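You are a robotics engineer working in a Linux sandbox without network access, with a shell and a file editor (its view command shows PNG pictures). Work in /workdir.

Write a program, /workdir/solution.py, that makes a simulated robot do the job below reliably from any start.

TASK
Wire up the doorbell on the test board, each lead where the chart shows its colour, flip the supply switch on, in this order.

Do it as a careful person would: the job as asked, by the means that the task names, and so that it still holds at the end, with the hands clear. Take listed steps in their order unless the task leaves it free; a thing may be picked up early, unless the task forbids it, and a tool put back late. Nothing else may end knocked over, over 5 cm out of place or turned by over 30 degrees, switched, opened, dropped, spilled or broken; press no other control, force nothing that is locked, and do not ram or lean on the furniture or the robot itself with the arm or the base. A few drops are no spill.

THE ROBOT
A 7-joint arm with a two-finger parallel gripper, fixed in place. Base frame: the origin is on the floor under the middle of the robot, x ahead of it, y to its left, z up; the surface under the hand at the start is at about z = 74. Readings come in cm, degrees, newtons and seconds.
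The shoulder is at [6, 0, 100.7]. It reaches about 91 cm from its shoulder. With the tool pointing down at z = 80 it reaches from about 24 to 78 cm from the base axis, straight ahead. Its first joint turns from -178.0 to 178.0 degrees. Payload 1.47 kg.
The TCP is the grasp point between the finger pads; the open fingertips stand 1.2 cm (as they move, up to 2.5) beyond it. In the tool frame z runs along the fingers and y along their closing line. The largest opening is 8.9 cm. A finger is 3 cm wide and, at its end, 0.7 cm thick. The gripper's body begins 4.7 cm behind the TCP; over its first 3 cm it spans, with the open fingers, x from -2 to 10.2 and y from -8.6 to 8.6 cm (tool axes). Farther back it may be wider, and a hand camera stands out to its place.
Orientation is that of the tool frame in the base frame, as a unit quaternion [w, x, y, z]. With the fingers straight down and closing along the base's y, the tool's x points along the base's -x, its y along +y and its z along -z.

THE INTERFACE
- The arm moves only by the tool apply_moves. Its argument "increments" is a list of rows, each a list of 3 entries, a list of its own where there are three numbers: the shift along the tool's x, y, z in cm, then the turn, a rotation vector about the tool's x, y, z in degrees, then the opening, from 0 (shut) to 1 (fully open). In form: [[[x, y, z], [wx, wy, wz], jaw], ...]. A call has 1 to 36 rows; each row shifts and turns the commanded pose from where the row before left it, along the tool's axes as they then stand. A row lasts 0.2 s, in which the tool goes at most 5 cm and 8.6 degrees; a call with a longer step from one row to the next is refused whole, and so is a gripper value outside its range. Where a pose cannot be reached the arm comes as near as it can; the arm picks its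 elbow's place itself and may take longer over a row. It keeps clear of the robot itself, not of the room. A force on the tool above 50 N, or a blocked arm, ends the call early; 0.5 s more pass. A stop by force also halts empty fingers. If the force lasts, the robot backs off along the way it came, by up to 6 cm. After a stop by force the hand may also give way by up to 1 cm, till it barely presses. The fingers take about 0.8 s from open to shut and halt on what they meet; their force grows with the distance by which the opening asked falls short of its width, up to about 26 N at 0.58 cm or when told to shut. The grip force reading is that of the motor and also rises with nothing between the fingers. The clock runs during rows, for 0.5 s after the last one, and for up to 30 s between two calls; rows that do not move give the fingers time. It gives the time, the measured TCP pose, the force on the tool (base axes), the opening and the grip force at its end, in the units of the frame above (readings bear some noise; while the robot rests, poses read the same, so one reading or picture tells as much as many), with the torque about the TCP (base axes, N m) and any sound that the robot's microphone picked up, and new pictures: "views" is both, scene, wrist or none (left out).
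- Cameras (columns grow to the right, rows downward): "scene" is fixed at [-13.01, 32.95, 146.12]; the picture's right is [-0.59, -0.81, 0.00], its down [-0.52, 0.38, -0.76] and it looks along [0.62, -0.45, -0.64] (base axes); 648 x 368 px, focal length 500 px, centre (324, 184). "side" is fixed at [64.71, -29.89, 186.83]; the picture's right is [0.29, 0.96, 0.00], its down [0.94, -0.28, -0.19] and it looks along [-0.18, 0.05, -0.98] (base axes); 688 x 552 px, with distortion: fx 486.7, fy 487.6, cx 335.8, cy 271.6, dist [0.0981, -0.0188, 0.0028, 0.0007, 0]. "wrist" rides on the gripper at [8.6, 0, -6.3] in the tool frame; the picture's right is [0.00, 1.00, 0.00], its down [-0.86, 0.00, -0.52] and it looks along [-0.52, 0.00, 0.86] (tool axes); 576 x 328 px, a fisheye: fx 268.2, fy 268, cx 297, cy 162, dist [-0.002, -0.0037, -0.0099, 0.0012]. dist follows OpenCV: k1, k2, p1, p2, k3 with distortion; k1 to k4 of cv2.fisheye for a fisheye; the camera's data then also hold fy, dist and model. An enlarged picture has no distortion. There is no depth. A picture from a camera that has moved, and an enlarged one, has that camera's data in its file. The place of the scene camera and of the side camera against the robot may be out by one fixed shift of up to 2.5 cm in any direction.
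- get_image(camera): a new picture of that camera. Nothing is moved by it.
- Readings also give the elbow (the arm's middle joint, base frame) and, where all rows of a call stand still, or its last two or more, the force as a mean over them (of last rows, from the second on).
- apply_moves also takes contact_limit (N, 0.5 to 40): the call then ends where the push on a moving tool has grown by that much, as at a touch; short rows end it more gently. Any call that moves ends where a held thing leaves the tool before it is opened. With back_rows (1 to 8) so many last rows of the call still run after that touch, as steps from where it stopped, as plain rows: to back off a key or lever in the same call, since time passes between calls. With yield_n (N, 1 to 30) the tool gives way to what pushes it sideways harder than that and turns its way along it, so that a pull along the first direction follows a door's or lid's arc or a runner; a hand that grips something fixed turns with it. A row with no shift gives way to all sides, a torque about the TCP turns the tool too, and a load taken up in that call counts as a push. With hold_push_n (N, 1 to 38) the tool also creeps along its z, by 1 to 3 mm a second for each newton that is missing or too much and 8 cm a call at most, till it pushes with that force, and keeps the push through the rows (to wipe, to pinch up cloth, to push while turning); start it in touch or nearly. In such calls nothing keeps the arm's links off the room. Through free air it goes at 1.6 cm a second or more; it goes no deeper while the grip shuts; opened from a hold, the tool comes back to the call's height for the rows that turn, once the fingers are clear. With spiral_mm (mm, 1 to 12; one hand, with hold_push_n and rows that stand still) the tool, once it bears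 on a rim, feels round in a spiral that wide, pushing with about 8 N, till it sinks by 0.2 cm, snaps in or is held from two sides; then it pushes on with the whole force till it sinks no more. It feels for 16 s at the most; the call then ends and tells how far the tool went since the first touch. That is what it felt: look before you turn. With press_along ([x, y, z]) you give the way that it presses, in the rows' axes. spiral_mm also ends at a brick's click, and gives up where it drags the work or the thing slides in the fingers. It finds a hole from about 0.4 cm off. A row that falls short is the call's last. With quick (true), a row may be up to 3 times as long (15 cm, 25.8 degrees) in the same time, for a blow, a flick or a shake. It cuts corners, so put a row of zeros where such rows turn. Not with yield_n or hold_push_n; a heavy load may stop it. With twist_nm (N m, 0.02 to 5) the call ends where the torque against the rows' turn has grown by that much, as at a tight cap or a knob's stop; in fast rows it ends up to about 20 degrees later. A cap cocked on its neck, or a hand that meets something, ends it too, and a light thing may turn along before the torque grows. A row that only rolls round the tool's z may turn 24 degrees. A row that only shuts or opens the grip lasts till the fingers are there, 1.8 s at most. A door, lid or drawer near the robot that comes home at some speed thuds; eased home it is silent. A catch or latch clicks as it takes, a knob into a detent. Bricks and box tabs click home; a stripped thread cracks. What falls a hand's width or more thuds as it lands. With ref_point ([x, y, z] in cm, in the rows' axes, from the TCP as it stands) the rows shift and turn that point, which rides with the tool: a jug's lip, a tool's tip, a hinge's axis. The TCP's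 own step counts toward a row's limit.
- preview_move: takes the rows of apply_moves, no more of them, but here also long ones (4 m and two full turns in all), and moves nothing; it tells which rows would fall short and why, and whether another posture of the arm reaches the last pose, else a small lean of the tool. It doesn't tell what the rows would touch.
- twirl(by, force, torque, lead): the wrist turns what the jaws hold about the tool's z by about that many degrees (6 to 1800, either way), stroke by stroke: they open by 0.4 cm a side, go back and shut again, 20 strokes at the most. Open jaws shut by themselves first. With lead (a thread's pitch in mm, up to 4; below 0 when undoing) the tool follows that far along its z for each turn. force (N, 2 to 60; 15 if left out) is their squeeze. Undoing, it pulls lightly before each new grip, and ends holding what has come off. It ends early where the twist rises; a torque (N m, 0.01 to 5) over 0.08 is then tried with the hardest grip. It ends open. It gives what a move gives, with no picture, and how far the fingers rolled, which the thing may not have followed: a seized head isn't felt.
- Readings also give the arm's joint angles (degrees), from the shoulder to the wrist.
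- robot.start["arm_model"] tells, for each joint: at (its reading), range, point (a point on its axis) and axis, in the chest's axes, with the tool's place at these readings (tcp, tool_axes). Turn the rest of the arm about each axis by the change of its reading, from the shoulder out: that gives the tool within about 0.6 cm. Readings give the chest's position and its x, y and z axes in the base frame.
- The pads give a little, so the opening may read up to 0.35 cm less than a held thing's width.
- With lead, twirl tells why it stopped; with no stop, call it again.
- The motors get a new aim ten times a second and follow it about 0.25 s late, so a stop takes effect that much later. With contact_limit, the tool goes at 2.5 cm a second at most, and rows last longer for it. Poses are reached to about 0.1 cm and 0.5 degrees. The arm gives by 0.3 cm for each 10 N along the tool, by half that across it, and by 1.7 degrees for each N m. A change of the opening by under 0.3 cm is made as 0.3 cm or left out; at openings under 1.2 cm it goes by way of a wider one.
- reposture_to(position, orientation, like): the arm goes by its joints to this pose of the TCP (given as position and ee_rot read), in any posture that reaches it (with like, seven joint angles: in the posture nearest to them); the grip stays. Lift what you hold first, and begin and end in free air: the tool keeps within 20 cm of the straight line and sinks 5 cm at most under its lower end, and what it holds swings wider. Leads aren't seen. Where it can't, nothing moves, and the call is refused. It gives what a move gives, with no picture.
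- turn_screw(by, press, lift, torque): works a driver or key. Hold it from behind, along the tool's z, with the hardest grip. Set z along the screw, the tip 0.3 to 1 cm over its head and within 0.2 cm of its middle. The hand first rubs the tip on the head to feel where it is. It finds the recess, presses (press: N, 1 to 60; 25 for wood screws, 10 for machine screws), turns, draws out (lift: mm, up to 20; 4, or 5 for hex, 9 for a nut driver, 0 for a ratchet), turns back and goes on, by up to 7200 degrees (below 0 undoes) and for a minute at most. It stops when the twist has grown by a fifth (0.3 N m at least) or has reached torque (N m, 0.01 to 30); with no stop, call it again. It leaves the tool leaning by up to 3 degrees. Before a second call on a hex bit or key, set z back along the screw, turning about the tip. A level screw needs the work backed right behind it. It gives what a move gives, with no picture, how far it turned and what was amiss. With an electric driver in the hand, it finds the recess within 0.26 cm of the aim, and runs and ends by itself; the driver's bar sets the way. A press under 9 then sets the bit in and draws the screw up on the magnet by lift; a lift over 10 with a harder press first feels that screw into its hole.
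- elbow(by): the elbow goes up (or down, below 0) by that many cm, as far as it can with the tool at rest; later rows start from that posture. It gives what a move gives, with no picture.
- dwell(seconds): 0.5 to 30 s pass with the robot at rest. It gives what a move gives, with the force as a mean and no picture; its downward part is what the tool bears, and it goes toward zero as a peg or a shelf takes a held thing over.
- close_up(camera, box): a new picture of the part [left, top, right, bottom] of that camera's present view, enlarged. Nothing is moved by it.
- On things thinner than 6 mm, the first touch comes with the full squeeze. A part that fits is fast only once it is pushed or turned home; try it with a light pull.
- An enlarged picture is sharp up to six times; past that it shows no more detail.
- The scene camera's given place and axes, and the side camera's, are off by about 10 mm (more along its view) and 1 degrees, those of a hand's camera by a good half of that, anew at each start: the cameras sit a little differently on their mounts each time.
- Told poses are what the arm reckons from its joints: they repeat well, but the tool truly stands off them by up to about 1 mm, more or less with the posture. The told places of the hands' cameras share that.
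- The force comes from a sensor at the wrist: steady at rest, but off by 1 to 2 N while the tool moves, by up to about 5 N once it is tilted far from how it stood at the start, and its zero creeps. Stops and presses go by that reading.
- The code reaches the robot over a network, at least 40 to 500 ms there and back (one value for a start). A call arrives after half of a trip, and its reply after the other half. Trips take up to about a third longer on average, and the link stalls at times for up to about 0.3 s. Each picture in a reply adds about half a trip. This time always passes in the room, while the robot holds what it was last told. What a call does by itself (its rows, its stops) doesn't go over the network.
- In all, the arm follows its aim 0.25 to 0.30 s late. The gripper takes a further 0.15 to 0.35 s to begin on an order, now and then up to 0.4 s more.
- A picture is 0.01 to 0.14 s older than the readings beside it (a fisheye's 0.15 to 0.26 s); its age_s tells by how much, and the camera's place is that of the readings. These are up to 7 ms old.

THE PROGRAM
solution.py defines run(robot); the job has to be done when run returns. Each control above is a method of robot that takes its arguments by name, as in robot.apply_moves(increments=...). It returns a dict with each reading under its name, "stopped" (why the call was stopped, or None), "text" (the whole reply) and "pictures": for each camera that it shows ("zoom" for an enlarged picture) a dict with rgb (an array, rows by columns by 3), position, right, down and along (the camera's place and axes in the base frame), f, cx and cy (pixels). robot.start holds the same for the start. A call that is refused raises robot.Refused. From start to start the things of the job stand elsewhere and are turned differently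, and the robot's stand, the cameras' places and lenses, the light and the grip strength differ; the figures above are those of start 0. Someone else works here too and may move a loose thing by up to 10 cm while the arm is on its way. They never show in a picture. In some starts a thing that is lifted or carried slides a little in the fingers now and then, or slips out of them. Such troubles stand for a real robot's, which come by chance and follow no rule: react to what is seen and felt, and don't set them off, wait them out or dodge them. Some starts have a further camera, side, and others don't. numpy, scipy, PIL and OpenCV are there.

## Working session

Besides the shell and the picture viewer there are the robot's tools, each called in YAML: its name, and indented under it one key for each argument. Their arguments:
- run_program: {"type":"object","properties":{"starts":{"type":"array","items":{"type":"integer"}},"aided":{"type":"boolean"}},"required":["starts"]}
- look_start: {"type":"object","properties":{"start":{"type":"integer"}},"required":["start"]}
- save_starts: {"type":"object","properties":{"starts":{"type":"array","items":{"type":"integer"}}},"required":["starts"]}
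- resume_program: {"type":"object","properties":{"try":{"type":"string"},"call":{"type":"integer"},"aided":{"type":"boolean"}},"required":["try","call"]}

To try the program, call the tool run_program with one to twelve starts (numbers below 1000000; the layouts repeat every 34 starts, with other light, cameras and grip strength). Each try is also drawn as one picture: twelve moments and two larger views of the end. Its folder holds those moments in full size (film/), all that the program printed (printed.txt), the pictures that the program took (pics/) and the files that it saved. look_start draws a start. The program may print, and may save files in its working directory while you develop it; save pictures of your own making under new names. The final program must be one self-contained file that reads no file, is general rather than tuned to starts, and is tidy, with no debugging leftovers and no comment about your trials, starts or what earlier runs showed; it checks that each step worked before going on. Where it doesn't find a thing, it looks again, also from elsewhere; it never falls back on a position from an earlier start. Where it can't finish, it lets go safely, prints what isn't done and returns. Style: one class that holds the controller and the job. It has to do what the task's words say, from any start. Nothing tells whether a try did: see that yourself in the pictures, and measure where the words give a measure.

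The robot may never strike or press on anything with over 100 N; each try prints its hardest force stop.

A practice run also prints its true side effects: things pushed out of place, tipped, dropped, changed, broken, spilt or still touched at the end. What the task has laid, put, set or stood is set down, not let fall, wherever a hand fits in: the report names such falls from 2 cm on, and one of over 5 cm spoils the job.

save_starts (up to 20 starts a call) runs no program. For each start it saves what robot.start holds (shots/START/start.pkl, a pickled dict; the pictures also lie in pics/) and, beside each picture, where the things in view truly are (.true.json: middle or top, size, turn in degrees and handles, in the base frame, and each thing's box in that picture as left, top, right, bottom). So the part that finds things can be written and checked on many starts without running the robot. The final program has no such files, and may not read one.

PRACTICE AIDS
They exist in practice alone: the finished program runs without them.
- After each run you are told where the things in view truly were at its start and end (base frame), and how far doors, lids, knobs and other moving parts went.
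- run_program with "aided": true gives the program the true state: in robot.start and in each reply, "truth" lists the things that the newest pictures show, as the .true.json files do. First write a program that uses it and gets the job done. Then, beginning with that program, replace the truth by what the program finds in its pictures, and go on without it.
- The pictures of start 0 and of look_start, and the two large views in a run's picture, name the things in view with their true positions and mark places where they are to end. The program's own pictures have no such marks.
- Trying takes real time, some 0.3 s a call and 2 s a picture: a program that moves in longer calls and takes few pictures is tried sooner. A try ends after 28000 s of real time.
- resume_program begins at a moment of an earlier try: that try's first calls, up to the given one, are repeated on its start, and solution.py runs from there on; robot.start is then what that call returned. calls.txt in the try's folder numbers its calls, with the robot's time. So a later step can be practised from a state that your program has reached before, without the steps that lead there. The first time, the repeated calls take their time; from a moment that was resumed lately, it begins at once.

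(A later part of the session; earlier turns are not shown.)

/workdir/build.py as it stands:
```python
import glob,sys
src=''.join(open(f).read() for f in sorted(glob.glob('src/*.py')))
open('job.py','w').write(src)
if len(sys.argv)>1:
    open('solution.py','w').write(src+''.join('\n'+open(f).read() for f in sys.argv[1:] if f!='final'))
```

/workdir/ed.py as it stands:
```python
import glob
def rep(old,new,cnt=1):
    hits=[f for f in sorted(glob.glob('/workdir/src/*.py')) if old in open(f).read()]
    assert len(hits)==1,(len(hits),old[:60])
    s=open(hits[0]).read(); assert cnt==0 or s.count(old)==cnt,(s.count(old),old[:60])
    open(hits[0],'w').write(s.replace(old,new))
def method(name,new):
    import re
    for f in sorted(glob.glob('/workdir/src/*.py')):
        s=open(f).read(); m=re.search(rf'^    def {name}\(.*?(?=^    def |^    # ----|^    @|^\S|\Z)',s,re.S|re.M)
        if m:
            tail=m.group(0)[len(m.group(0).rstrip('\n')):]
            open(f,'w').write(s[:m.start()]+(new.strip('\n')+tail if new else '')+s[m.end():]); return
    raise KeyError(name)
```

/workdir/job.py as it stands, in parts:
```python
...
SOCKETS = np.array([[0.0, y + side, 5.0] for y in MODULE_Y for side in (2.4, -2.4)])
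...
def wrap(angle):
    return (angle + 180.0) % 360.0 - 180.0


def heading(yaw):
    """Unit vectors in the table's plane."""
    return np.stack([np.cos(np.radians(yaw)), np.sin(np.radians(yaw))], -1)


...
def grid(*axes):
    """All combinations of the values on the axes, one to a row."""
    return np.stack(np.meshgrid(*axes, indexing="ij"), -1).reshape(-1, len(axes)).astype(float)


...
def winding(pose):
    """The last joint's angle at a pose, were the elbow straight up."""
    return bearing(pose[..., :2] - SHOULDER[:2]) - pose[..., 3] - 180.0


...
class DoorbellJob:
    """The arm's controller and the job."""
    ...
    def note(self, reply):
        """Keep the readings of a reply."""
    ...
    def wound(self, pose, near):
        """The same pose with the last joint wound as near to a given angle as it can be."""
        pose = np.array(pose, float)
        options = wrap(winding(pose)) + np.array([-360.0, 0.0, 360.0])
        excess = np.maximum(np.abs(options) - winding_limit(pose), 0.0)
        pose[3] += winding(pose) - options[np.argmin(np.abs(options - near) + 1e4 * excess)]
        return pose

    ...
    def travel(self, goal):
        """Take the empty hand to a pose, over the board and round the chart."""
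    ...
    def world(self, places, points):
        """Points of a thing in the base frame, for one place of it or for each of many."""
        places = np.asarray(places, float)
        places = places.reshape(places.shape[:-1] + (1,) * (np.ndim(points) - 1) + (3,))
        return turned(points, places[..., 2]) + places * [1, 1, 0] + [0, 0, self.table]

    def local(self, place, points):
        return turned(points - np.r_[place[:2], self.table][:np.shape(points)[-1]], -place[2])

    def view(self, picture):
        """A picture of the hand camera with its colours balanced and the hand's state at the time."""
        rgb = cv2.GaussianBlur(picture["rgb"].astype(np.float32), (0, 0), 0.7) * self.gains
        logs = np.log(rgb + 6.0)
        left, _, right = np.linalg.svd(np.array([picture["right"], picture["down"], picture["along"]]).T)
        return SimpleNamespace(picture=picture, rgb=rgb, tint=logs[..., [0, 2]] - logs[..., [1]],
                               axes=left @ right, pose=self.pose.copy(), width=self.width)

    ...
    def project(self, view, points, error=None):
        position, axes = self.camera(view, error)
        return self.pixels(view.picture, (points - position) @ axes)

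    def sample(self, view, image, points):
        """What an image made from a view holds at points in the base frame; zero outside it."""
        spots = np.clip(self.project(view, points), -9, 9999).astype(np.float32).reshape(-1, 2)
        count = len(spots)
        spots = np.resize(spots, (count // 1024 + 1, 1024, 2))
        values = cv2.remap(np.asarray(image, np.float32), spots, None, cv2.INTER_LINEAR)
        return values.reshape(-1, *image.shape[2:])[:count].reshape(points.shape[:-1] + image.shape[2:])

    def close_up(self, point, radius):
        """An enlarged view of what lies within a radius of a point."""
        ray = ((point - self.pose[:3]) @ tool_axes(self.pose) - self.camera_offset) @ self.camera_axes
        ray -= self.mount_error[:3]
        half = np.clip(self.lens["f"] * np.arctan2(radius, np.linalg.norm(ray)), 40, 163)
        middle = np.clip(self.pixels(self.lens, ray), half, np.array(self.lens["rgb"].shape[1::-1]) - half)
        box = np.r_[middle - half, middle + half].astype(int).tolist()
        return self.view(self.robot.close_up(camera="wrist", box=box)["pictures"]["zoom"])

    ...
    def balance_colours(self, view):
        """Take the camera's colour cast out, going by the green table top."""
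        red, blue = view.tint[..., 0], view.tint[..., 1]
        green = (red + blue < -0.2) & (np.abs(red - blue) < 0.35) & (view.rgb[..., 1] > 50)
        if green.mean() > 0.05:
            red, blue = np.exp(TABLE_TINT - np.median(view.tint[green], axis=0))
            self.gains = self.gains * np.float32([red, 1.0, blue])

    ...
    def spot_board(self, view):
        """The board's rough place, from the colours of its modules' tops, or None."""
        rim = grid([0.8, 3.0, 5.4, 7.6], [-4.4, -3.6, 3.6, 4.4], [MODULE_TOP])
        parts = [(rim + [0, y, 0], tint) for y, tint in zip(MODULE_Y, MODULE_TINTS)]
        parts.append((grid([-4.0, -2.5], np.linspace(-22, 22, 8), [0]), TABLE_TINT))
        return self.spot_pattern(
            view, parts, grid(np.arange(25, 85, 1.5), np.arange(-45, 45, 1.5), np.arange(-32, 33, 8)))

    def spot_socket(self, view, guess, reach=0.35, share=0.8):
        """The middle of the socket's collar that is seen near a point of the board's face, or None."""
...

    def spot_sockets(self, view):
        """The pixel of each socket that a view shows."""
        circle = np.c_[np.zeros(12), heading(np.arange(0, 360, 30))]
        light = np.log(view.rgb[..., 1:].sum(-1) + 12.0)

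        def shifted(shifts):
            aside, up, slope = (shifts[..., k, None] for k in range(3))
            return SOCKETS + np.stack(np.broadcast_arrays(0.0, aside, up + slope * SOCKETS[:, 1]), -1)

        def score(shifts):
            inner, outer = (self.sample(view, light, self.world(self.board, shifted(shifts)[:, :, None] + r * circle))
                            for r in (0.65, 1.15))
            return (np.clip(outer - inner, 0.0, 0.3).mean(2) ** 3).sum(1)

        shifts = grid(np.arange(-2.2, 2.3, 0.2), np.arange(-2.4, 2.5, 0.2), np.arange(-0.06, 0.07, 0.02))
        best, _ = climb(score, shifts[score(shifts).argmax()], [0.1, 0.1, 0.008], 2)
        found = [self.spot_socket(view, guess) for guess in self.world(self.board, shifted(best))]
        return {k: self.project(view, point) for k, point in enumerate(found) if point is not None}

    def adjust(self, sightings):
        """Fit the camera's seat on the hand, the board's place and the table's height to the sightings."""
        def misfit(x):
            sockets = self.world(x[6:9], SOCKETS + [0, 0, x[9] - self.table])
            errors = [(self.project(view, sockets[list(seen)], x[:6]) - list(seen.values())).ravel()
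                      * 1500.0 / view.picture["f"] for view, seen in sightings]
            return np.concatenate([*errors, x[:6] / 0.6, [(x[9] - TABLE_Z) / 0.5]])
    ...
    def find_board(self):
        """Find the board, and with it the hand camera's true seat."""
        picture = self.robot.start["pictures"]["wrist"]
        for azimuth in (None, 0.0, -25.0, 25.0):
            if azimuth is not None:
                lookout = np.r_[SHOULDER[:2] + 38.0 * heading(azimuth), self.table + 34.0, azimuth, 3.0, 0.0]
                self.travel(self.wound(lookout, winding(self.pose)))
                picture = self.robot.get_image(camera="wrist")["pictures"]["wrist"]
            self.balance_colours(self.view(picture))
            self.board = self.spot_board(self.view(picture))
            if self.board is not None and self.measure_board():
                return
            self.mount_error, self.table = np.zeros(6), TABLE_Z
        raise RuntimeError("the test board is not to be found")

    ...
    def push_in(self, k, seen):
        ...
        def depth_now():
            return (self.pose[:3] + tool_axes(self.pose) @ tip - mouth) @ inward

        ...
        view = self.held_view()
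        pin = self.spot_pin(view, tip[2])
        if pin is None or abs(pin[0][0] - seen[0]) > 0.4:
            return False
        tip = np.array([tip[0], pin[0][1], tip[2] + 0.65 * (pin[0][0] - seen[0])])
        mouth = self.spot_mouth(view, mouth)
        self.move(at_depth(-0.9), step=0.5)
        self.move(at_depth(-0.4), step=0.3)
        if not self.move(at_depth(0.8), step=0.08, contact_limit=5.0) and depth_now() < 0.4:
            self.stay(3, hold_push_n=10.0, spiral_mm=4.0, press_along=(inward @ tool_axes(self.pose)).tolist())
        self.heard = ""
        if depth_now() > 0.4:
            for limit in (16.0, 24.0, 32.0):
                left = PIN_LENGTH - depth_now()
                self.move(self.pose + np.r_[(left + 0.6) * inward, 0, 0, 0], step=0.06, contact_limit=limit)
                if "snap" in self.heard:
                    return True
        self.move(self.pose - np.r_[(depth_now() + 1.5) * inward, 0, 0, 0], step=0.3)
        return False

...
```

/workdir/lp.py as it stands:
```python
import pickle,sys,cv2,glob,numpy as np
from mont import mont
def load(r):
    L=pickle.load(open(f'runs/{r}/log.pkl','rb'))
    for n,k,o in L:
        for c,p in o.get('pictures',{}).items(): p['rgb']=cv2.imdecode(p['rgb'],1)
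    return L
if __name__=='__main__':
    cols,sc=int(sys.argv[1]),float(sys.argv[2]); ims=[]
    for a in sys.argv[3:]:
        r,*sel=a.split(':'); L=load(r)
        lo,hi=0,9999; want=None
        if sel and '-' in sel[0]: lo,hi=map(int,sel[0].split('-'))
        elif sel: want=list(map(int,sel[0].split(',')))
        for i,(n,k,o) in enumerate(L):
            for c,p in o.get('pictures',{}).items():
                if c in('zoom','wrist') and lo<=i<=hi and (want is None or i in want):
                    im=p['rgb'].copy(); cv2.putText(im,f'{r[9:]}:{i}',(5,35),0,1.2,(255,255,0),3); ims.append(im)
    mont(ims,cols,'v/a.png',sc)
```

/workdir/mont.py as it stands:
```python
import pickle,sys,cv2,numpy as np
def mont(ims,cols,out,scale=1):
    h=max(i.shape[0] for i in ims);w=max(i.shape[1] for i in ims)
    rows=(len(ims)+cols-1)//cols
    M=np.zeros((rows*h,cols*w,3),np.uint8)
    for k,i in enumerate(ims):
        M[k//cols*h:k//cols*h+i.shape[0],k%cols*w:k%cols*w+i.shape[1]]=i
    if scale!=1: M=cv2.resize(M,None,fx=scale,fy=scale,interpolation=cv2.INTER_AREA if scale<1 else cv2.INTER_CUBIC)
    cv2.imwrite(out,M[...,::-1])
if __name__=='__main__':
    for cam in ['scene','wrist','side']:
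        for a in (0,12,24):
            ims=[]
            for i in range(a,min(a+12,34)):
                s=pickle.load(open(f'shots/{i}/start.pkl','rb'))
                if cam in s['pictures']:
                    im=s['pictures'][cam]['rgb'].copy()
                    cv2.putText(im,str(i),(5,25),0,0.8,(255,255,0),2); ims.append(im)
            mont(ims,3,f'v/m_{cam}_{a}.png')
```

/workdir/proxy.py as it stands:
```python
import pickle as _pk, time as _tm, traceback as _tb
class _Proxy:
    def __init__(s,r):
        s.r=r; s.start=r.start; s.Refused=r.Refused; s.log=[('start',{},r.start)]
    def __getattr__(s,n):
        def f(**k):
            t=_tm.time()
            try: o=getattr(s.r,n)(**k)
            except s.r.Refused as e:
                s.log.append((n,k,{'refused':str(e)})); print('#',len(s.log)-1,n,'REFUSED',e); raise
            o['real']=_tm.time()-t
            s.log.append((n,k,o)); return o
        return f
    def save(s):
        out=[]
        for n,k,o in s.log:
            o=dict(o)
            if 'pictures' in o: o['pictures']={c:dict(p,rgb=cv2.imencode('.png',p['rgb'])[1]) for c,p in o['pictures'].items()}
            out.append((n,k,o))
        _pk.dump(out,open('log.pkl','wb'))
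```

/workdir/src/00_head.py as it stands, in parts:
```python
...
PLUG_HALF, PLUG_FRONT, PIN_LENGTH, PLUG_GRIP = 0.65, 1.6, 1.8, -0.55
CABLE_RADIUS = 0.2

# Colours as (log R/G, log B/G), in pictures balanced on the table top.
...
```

```bash
cd /workdir; python3 - <<'E'
from ed import *
rep("CABLE_RADIUS = 0.2\n","PIN_BULGE = 0.15\nCABLE_RADIUS = 0.2\n")
E
python3 build.py proxy.py debug.py
```

```text
(no output)
```

run_program:
  starts: [0,3,28]
  aided: true

```text
start 0: the program ran to its end; ended at 637 s after 256 calls; force stops 0; side effects: none; picture: runs/009_start0/film.png
truly, at the start (base frame, cm): patch lead middle [47.6, 36.7, 74.3]; banana plug middle [60.2, 31.8, 74.6], turned -125.0 degrees; banana plug middle [56.7, 26.7, 74.6], turned -125.0 degrees; patch lead middle [48.9, 17.1, 74.3]; banana plug middle [62.2, 20.1, 74.6], turned -90.0 degrees; banana plug middle [62.1, 13.9, 74.6], turned -90.0 degrees; patch lead middle [61.5, -45.2, 74.3]; banana plug middle [75.0, -42.5, 74.6], turned -96.0 degrees; banana plug middle [74.3, -48.7, 74.6], turned -96.0 degrees; patch lead middle [43.7, -63.9, 74.3]; banana plug middle [56.0, -58.4, 74.6], turned -79.0 degrees; banana plug middle [57.2, -64.5, 74.6], turned -79.0 degrees; supply switch middle [56.7, -9.3, 84.0], turned to -26.0 degrees (shut -26.0, open 26.0)
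truly, at the end (base frame, cm): patch lead middle [39.0, -3.9, 76.5]; banana plug middle [51.3, -7.9, 79.0], turned -90.0 degrees; banana plug middle [51.3, -1.3, 79.0], turned -90.0 degrees; patch lead middle [41.6, -7.8, 77.0]; banana plug middle [51.2, -19.3, 79.0], turned -90.0 degrees; banana plug middle [51.3, 3.5, 79.0], turned -90.0 degrees; patch lead middle [40.7, -21.5, 77.0]; banana plug middle [51.3, -30.7, 79.0], turned -90.0 degrees; banana plug middle [51.3, -12.7, 79.0], turned -90.0 degrees; patch lead middle [39.6, -30.0, 76.5]; banana plug middle [51.3, -35.5, 79.0], turned -90.0 degrees; banana plug middle [51.3, -24.1, 79.0], turned -90.0 degrees; supply switch middle [56.7, -11.3, 84.0], turned to 25.9 degrees (shut -26.0, open 26.0)
truly, parts that move: supply switch turns from -26 (shut) to 26 (open) degrees: -26 at the start, -26 to 25.9 on the way, 25.9 at the end
The doorbell is wired as charted and the supply is on.
bluP bluP blaP blaP yelH0 yelP yelH12 yelP redH8 redP redH4 redP | spirals 5 real 606

start 3: the program ran to its end; ended at 23 s after 15 calls; force stops 0; side effects: none; picture: runs/009_start3/film.png
truly, at the start (base frame, cm): patch lead middle [53.9, 34.5, 74.3]; banana plug middle [66.9, 39.3, 74.6], turned -82.0 degrees; banana plug middle [67.0, 33.5, 74.7], turned -76.0 degrees; patch lead middle [63.9, 27.0, 74.4]; banana plug middle [77.3, 26.9, 74.6], turned -103.0 degrees; banana plug middle [76.0, 20.7, 74.6], turned -106.0 degrees; patch lead middle [45.1, -36.4, 74.3]; banana plug middle [58.6, -35.8, 74.6], turned -101.0 degrees; banana plug middle [57.5, -41.9, 74.6], turned -101.0 degrees; patch lead middle [66.9, -42.4, 74.3]; banana plug middle [78.8, -35.4, 74.6], turned -79.0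 degrees; banana plug middle [80.0, -41.5, 74.6], turned -79.0 degrees; supply switch middle [61.7, 0.7, 84.0], turned to -26.0 degrees (shut -26.0, open 26.0)
truly, at the end (base frame, cm): patch lead middle [53.9, 34.5, 74.3]; banana plug middle [66.9, 39.3, 74.6], turned -82.0 degrees; banana plug middle [67.0, 33.5, 74.7], turned -76.0 degrees; patch lead middle [63.9, 27.0, 74.4]; banana plug middle [77.3, 26.9, 74.6], turned -103.0 degrees; banana plug middle [76.0, 20.7, 74.6], turned -106.0 degrees; patch lead middle [45.1, -36.4, 74.3]; banana plug middle [58.6, -35.8, 74.6], turned -101.0 degrees; banana plug middle [57.5, -41.9, 74.6], turned -101.0 degrees; patch lead middle [66.9, -42.4, 74.3]; banana plug middle [78.8, -35.4, 74.6], turned -79.0 degrees; banana plug middle [80.0, -41.5, 74.6], turned -79.0 degrees; supply switch middle [61.7, 0.7, 84.0], turned to -26.0 degrees (shut -26.0, open 26.0)
truly, parts that move: supply switch turns from -26 (shut) to 26 (open) degrees: -26 at the start, -26 to -26 on the way, -26 at the end
Stopped: the test board is not to be found. Not plugged: PUSH 1, PUSH 2, SUPPLY -, SUPPLY +, BELL 1, BELL 2, LAMP 1, LAMP 2. The supply is not switched on.
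 | spirals 0 real 17

start 28: the program ran to its end; ended at 498 s after 198 calls; force stops 0; side effects: none; picture: runs/009_start28/film.png
truly, at the start (base frame, cm): patch lead middle [56.6, 23.2, 74.7]; banana plug middle [66.1, 32.6, 74.6], turned -60.0 degrees; banana plug middle [69.3, 27.2, 74.6], turned -60.0 degrees; patch lead middle [48.5, 24.9, 74.3]; banana plug middle [61.3, 20.6, 74.6], turned -122.0 degrees; banana plug middle [58.1, 15.3, 74.6], turned -122.0 degrees; patch lead middle [44.4, -40.6, 74.3]; banana plug middle [57.9, -39.4, 74.6], turned -98.0 degrees; banana plug middle [57.0, -45.5, 74.6], turned -98.0 degrees; patch lead middle [34.9, -47.6, 74.3]; banana plug middle [47.6, -52.3, 74.6], turned -124.0 degrees; banana plug middle [44.1, -57.5, 74.6], turned -124.0 degrees; supply switch middle [51.8, -4.3, 84.0], turned to -26.0 degrees (shut -26.0, open 26.0)
truly, at the end (base frame, cm): patch lead middle [36.2, -4.3, 77.1]; banana plug middle [46.3, -2.9, 79.0], turned -90.0 degrees; banana plug middle [46.3, 3.7, 79.0], turned -90.0 degrees; patch lead middle [37.5, -4.8, 77.5]; banana plug middle [46.3, 8.5, 79.0], turned -90.0 degrees; banana plug middle [46.3, -14.3, 79.0], turned -90.0 degrees; patch lead middle [37.5, -14.7, 77.3]; banana plug middle [46.2, -7.7, 79.0], turned -90.0 degrees; banana plug middle [46.3, -25.7, 79.0], turned -90.0 degrees; patch lead middle [34.6, -25.1, 76.9]; banana plug middle [46.3, -30.5, 79.0], turned -90.0 degrees; banana plug middle [46.3, -19.1, 79.0], turned -90.0 degrees; supply switch middle [51.8, -6.3, 84.0], turned to 25.9 degrees (shut -26.0, open 26.0); wiring chart middle [80.9, -8.4, 87.3], turned -78.0 degrees
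truly, parts that move: supply switch turns from -26 (shut) to 26 (open) degrees: -26 at the start, -26 to 25.9 on the way, 25.9 at the end
The doorbell is wired as charted and the supply is on.
redP redP yelP yelP blaP blaP bluP bluP | spirals 2 real 540
```

View /workdir/runs/009_start0/film.png

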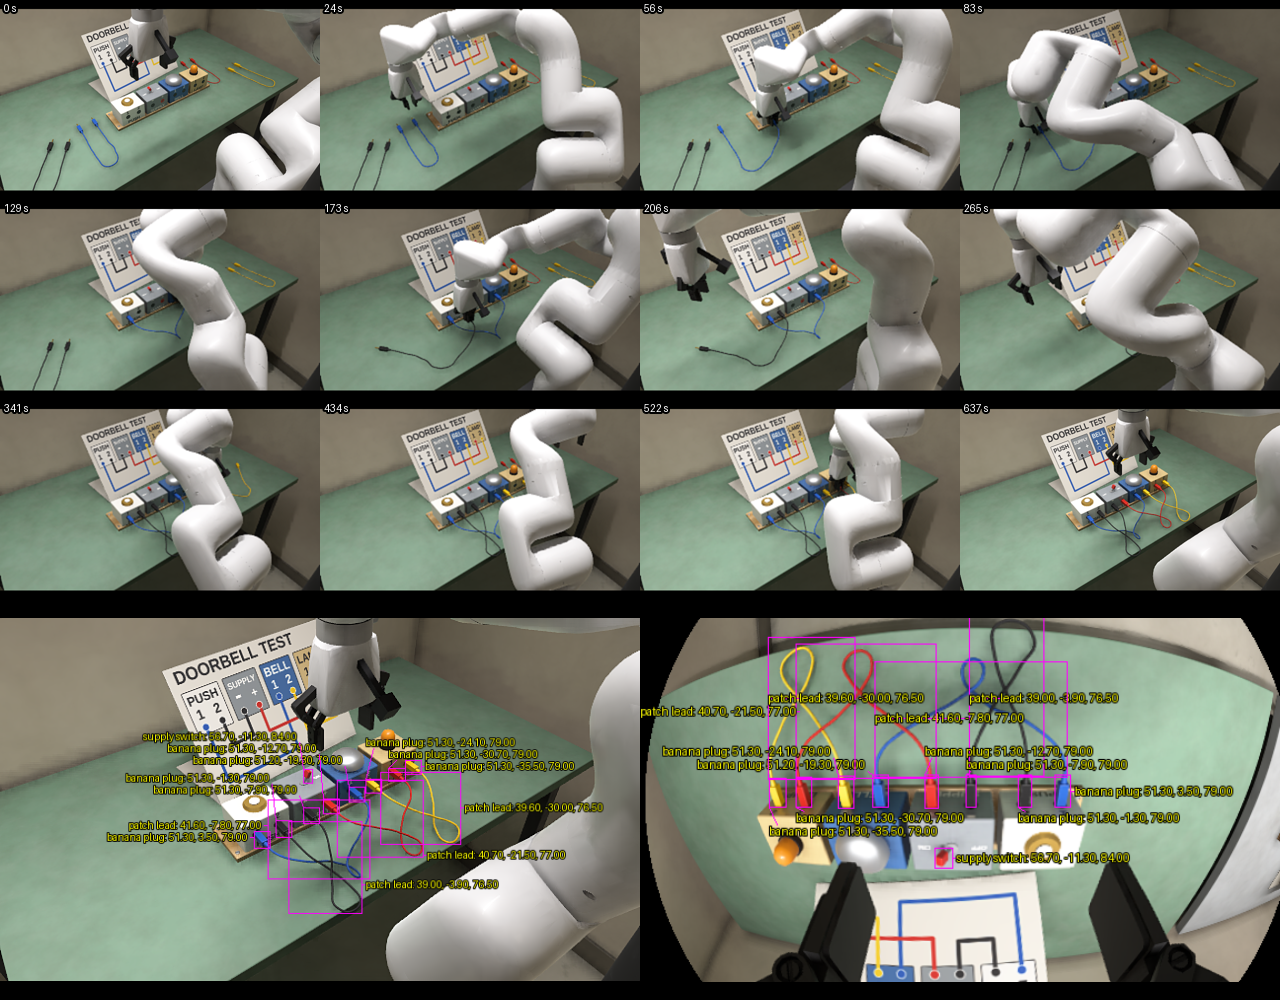

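```bash
cd /workdir; grep -E "spot_pin|spot_mouth|push_in|touch" runs/009_start0/trace.txt | cut -c1-90; python3 - <<'E'
from lp import load
from job import *
from types import SimpleNamespace as NS
L=load('009_start3'); j=DoorbellJob(NS(start=L[0][2]))
for i,(n,k,o) in enumerate(L):
    if 'wrist' in o.get('pictures',{}):
        p=o['pictures']['wrist']; j.balance_colours(j.view(p)); j.board=j.spot_board(j.view(p)); print(i,j.board)
    elif n=='close_up': print(i,list(j.spot_sockets(j.view(o['pictures']['zoom']))))
E
```

```text
    #19-22 touch_down -> 0.05 w2.12
  #25-24 spot_pin(v,1.91) -> ([-4.1,0.02,1.91],1.06) w1.32
    #28-27 spot_pin(v,1.91) -> ([-4.1,0,1.91],1.06) w1.28
    #28-27 spot_mouth -> [0,-0.03,0] w1.28
  #26-31 push_in(0,[-4.1,0.02,1.91]) -> True w1.32
    #40-43 touch_down -> -0.03 w3.00
  #46-45 spot_pin(v,1.88) -> ([-4.14,0.04,1.88],1.10) w1.32
    #49-48 spot_pin(v,1.88) -> ([-4.06,-0.01,1.88],1.06) w1.28
    #49-48 spot_mouth -> [0,-0.06,-0.12] w1.28
  #47-52 push_in(4,[-4.14,0.04,1.88]) -> True w1.28
    #61-64 touch_down -> -0.03 w2.96
  #67-66 spot_pin(v,1.88) -> ([-4.1,0.03,1.88],1.10) w1.28
    #70-69 spot_pin(v,1.88) -> ([-4.1,0.03,1.88],1.10) w1.28
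    #70-69 spot_mouth -> [-0,0.03,-0.03] w1.28
  #68-75 push_in(1,[-4.1,0.03,1.88]) -> True w1.32
    #84-87 touch_down -> -0.01 w3.04
  #90-89 spot_pin(v,1.88) -> ([-4.06,-0,1.88],1.10) w1.32
    #93-92 spot_pin(v,1.88) -> ([-4.04,0.04,1.88],1.12) w1.32
    #93-92 spot_mouth -> [0,-0.03,-0.06] w1.32
  #91-96 push_in(2,[-4.06,-0,1.88]) -> True w1.28
    #109-112 touch_down -> -0.06 w2.56
    #122-125 touch_down -> 0.00 w2.96
  #128-127 spot_pin(v,1.88) -> ([-4.24,-0.02,1.88],1.12) w1.32
    #131-130 spot_pin(v,1.88) -> ([-4.22,0.05,1.88],1.12) w1.28
    #131-130 spot_mouth -> [-0,0.03,-0.24] w1.28
  #129-136 push_in(7,[-4.24,-0.02,1.88]) -> True w1.32
    #143-146 touch_down -> -0.03 w2.64
    #156-159 touch_down -> -0.02 w3.00
  #162-161 spot_pin(v,1.88) -> ([-4.04,0.02,1.88],1.08) w1.32
    #165-164 spot_pin(v,1.88) -> ([-4.1,0.02,1.88],1.14) w1.32
    #165-164 spot_mouth -> [-0,0.02,-0.11] w1.32
  #163-170 push_in(5,[-4.04,0.02,1.88]) -> True w1.32
    #177-180 touch_down -> -0.03 w2.56
    #192-195 touch_down -> -0.01 w3.00
  #198-197 spot_pin(v,1.88) -> ([-4.24,0.01,1.88],1.08) w1.32
    #201-200 spot_pin(v,1.88) -> ([-4.26,0.02,1.88],1.08) w1.28
    #201-200 spot_mouth -> [0,0,-0.18] w1.28
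  #199-206 push_in(6,[-4.24,0.01,1.88]) -> True w1.32
    #213-216 touch_down -> -0.04 w2.64
    #226-229 touch_down -> -0.03 w3.04
  #232-231 spot_pin(v,1.88) -> ([-4.12,0.03,1.88],1.04) w1.32
    #235-234 spot_pin(v,1.88) -> ([-4.06,0.04,1.88],1.08) w1.28
    #235-234 spot_mouth -> [0,0,-0.12] w1.28
  #233-240 push_in(3,[-4.12,0.03,1.88]) -> True w1.32
0 [56.7  -5.9  -2.25]
2 [0, 1, 2, 3]
4 [57.2  -6.8  -0.75]
6 [0, 1, 2, 3, 4, 5]
8 [56.5   -7.3    0.375]
10 [4, 5, 6, 7]
12 [57.    -6.3   -0.125]
14 [2, 3, 4, 5, 6, 7]
```

```bash
cd /workdir; cat > lc.py <<'E'
import sys,pickle,numpy as np
r,rg=sys.argv[1].split(':'); lo,hi=map(int,rg.split('-'))
L=pickle.load(open(f'runs/{r}/log.pkl','rb')); S=pickle.load(open(f'runs/{r}/states.pkl','rb'))[-1][2]
from job import *
from types import SimpleNamespace as NS
j=DoorbellJob(NS(start=L[0][2])); j.board=S['board']; j.table=S['table']
f=lambda x,n=2:'['+','.join(f'{v:g}' for v in np.round(x,n))+']'
for i,(n,k,o) in enumerate(L[:hi+1]):
    if 'position' in o and n!='close_up': j.heard=''; j.note(o)
    if i<lo: continue
    if n=='close_up' or 'position' not in o: print(i,n); continue
    x=[l for l in o['text'].splitlines() if 'went since' in l or 'short' in l]
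    print(i,n[:5],len(k.get('increments',[])),{a[:7]:b for a,b in k.items() if a in('contact_limit','hold_push_n')} or '',f(j.local(j.board,j.pose[:3])),f(wrap(j.pose[3:]),1),'F',f(o['force'],0),'w',o['gripper_width'],'j7',round(j.joints[6]),'el',round(o['elbow'][2]),(o['stopped'] or '')[:int(sys.argv[2]) if len(sys.argv)>2 else 30],j.heard,*[y[:90] for y in x])
E
python3 lc.py 009_start0:65-77; python3 lc.py 009_start0:130-137;  python3 lp.py 4 0.7 009_start0:27,48,69,130,164,200,234,127
```

```text
65 apply 1  [3.56,43.19,2.54] [-33.6,0,0] F [0,-0,-0] w 1.28 j7 -118 el 122  
66 close_up
67 apply 19 {'contact': 9.0} [-7.07,14.7,8.92] [0,0,0.1] F [0,0,-0] w 1.32 j7 -144 el 123  
68 apply 4 {'contact': 6.0} [-5.48,14.64,7.46] [0.5,0,0.1] F [0,-0,-1] w 1.28 j7 -145 el 123  
69 close_up
70 apply 3  [-4.84,14.73,6.83] [0.5,0,0.1] F [-0,-0,-0] w 1.28 j7 -144 el 123  
71 apply 3  [-4.35,14.71,6.81] [0.5,0.1,-0.6] F [-0,0,-1] w 1.28 j7 -144 el 123  
72 apply 17 {'contact': 5.0} [-3.6,14.7,6.91] [0.3,0,0.1] F [-0,-1,0] w 1.28 j7 -145 el 122 stopped in row 11: the force o 
73 apply 3 {'hold_pu': 10.0} [-2.66,14.68,6.98] [0.5,-1.3,0] F [-0,-1,-1] w 1.28 j7 -145 el 122 stopped in row 3: it sank and   the tool went since the first touch: [0.76, -0.01, 0.09]
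74 apply 21 {'contact': 16.0} [-2.58,14.69,7.01] [0.5,-1.8,-0.2] F [-1,-0,0] w 1.28 j7 -146 el 122 stopped in row 12: the force o 
75 apply 20 {'contact': 24.0} [-2.11,14.68,6.96] [0.3,-2.2,0] F [-17,-2,6] w 1.32 j7 -146 el 122  heard: snap
76 apply 1  [-2.11,14.68,6.96] [0.3,-2.2,0] F [-0,-0,-0] w 2.6 j7 -146 el 122  
77 apply 5  [-1.51,14.62,13.98] [0.5,-1.5,0.1] F [-0,-0,-1] w 2.6 j7 -150 el 124  
130 close_up
131 apply 3  [-4.98,-19.48,6.7] [0.1,0.2,-0] F [0,-0,-0] w 1.28 j7 112 el 121  
132 apply 3  [-4.46,-19.59,6.6] [0.6,0.2,-0] F [0,-0,-0] w 1.28 j7 112 el 120  
133 apply 16 {'contact': 5.0} [-4.09,-19.58,6.66] [0.6,0.1,-0] F [0,-0,-0] w 1.28 j7 112 el 120 stopped in row 9: the force on 
134 apply 3 {'hold_pu': 10.0} [-2.84,-19.54,6.87] [-0.1,-1.5,-0] F [-1,-1,-0] w 1.28 j7 116 el 119 stopped in row 3: it sank and   the tool went since the first touch: [1.25, 0.07, 0.23]
135 apply 22 {'contact': 16.0} [-2.77,-19.56,6.89] [-0,-1.9,0.3] F [-1,0,0] w 1.32 j7 116 el 119 stopped in row 14: the force o 
136 apply 21 {'contact': 24.0} [-2.29,-19.58,6.88] [-0.1,-1.9,0.3] F [-15,5,4] w 1.32 j7 116 el 119  heard: snap
137 apply 1  [-2.29,-19.57,6.88] [-0,-1.9,0.3] F [0,-0,-0] w 2.6 j7 116 el 119  
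```

View /workdir/v/a.png

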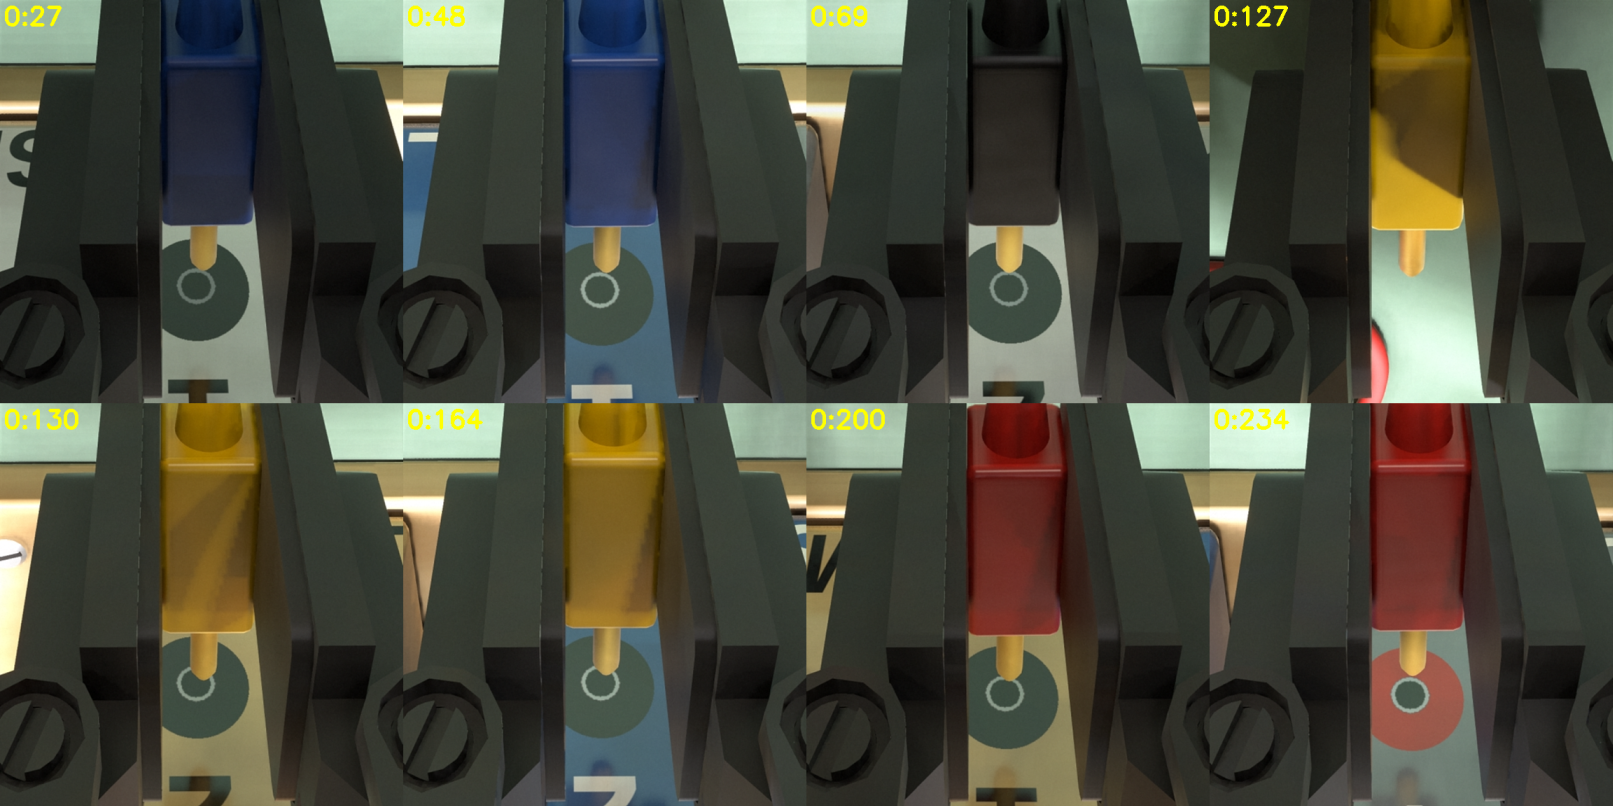

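```bash
cd /workdir; python3 - <<'E'
from ed import *
rep('''        """An enlarged view of what lies within a radius of a point."""
''','''        """An enlarged view of what lies within a radius of a point, once the arm is at rest."""
        self.note(self.robot.dwell(seconds=0.6))
''')
rep('''                self.travel(self.wound(lookout, winding(self.pose)))
''','''                self.travel(self.wound(lookout, winding(self.pose)))
                self.note(self.robot.dwell(seconds=0.6))
''')
method('spot_sockets','''
    def spot_sockets(self, view):
        """The pixel of each socket that a view shows."""
        circle = np.c_[np.zeros(10), heading(np.arange(0, 360, 36))]
        light = np.log(view.rgb[..., 1:].sum(-1) + 12.0)

        def shifted(shifts):
            aside, up, slope, spread = (shifts[..., k, None] for k in range(4))
            return SOCKETS + np.stack(np.broadcast_arrays(
                0.0, aside + spread * SOCKETS[:, 1], up + slope * SOCKETS[:, 1]), -1)

        def collar(middles):
            inner, outer = (self.sample(view, light, self.world(self.board, middles[..., None, :] + radius * circle))
                            for radius in (0.65, 1.15))
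            return np.clip(outer - inner, 0.0, 0.3).mean(-1) ** 3

        shifts = grid(np.arange(-3, 3.1, 0.3), np.arange(-3, 3.1, 0.3),
                      np.arange(-0.1, 0.11, 0.02), np.arange(-0.05, 0.06, 0.025))
        scores = np.concatenate([collar(shifted(part)).sum(1) for part in np.array_split(shifts, 8)])
        nudges = grid([0], *[[0, -0.15, 0.15, -0.3, 0.3, -0.45, 0.45]] * 2)
        guesses = shifted(shifts[scores.argmax()])
        guesses += nudges[collar(guesses[:, None] + nudges).argmax(1)]
        found = [self.spot_socket(view, guess) for guess in self.world(self.board, guesses)]
        return {k: self.project(view, point) for k, point in enumerate(found) if point is not None}
''')
rep("contact_limit=5.0) and depth_now() < 0.4:","contact_limit=6.0) and depth_now() < 0.25:")
rep("if depth_now() > 0.4:","if depth_now() > 0.25:")
rep("(16.0, 24.0, 32.0)","(24.0, 30.0, 36.0)")
rep("(left + 0.6)","(left + 0.45)")
E
python3 build.py proxy.py debug.py; cat > t_s2.py <<'E'
from lp import load
from job import *
import glob,os,time,sys
from types import SimpleNamespace as NS
for r in sorted(glob.glob('runs/'+sys.argv[1])):
    r=os.path.basename(r); L=load(r); j=DoorbellJob(NS(start=L[0][2])); new=False
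    for i,(n,k,o) in enumerate(L[:16]):
        if 'wrist' in o.get('pictures',{}):
            p=o['pictures']['wrist']; j.balance_colours(j.view(p)); j.board=j.spot_board(j.view(p)); new=True
        elif n=='close_up' and new: new=False; t=time.time(); print(r[9:],len(j.spot_sockets(j.view(o['pictures']['zoom']))),end=' | ')
print(time.time()-t)
E
python3 t_s2.py '00[789]*'
```

```text
10 8 | 26 8 | 28 8 | 5 8 | 1 8 | 10 8 | 11 8 | 12 8 | 2 8 | 22 8 | 25 8 | 26 8 | 3 8 | 31 7 | 7 8 | 9 8 | 0 8 | 28 8 | 3 8 | 3 8 | 3 8 | 3 8 | 0.26982688903808594
```

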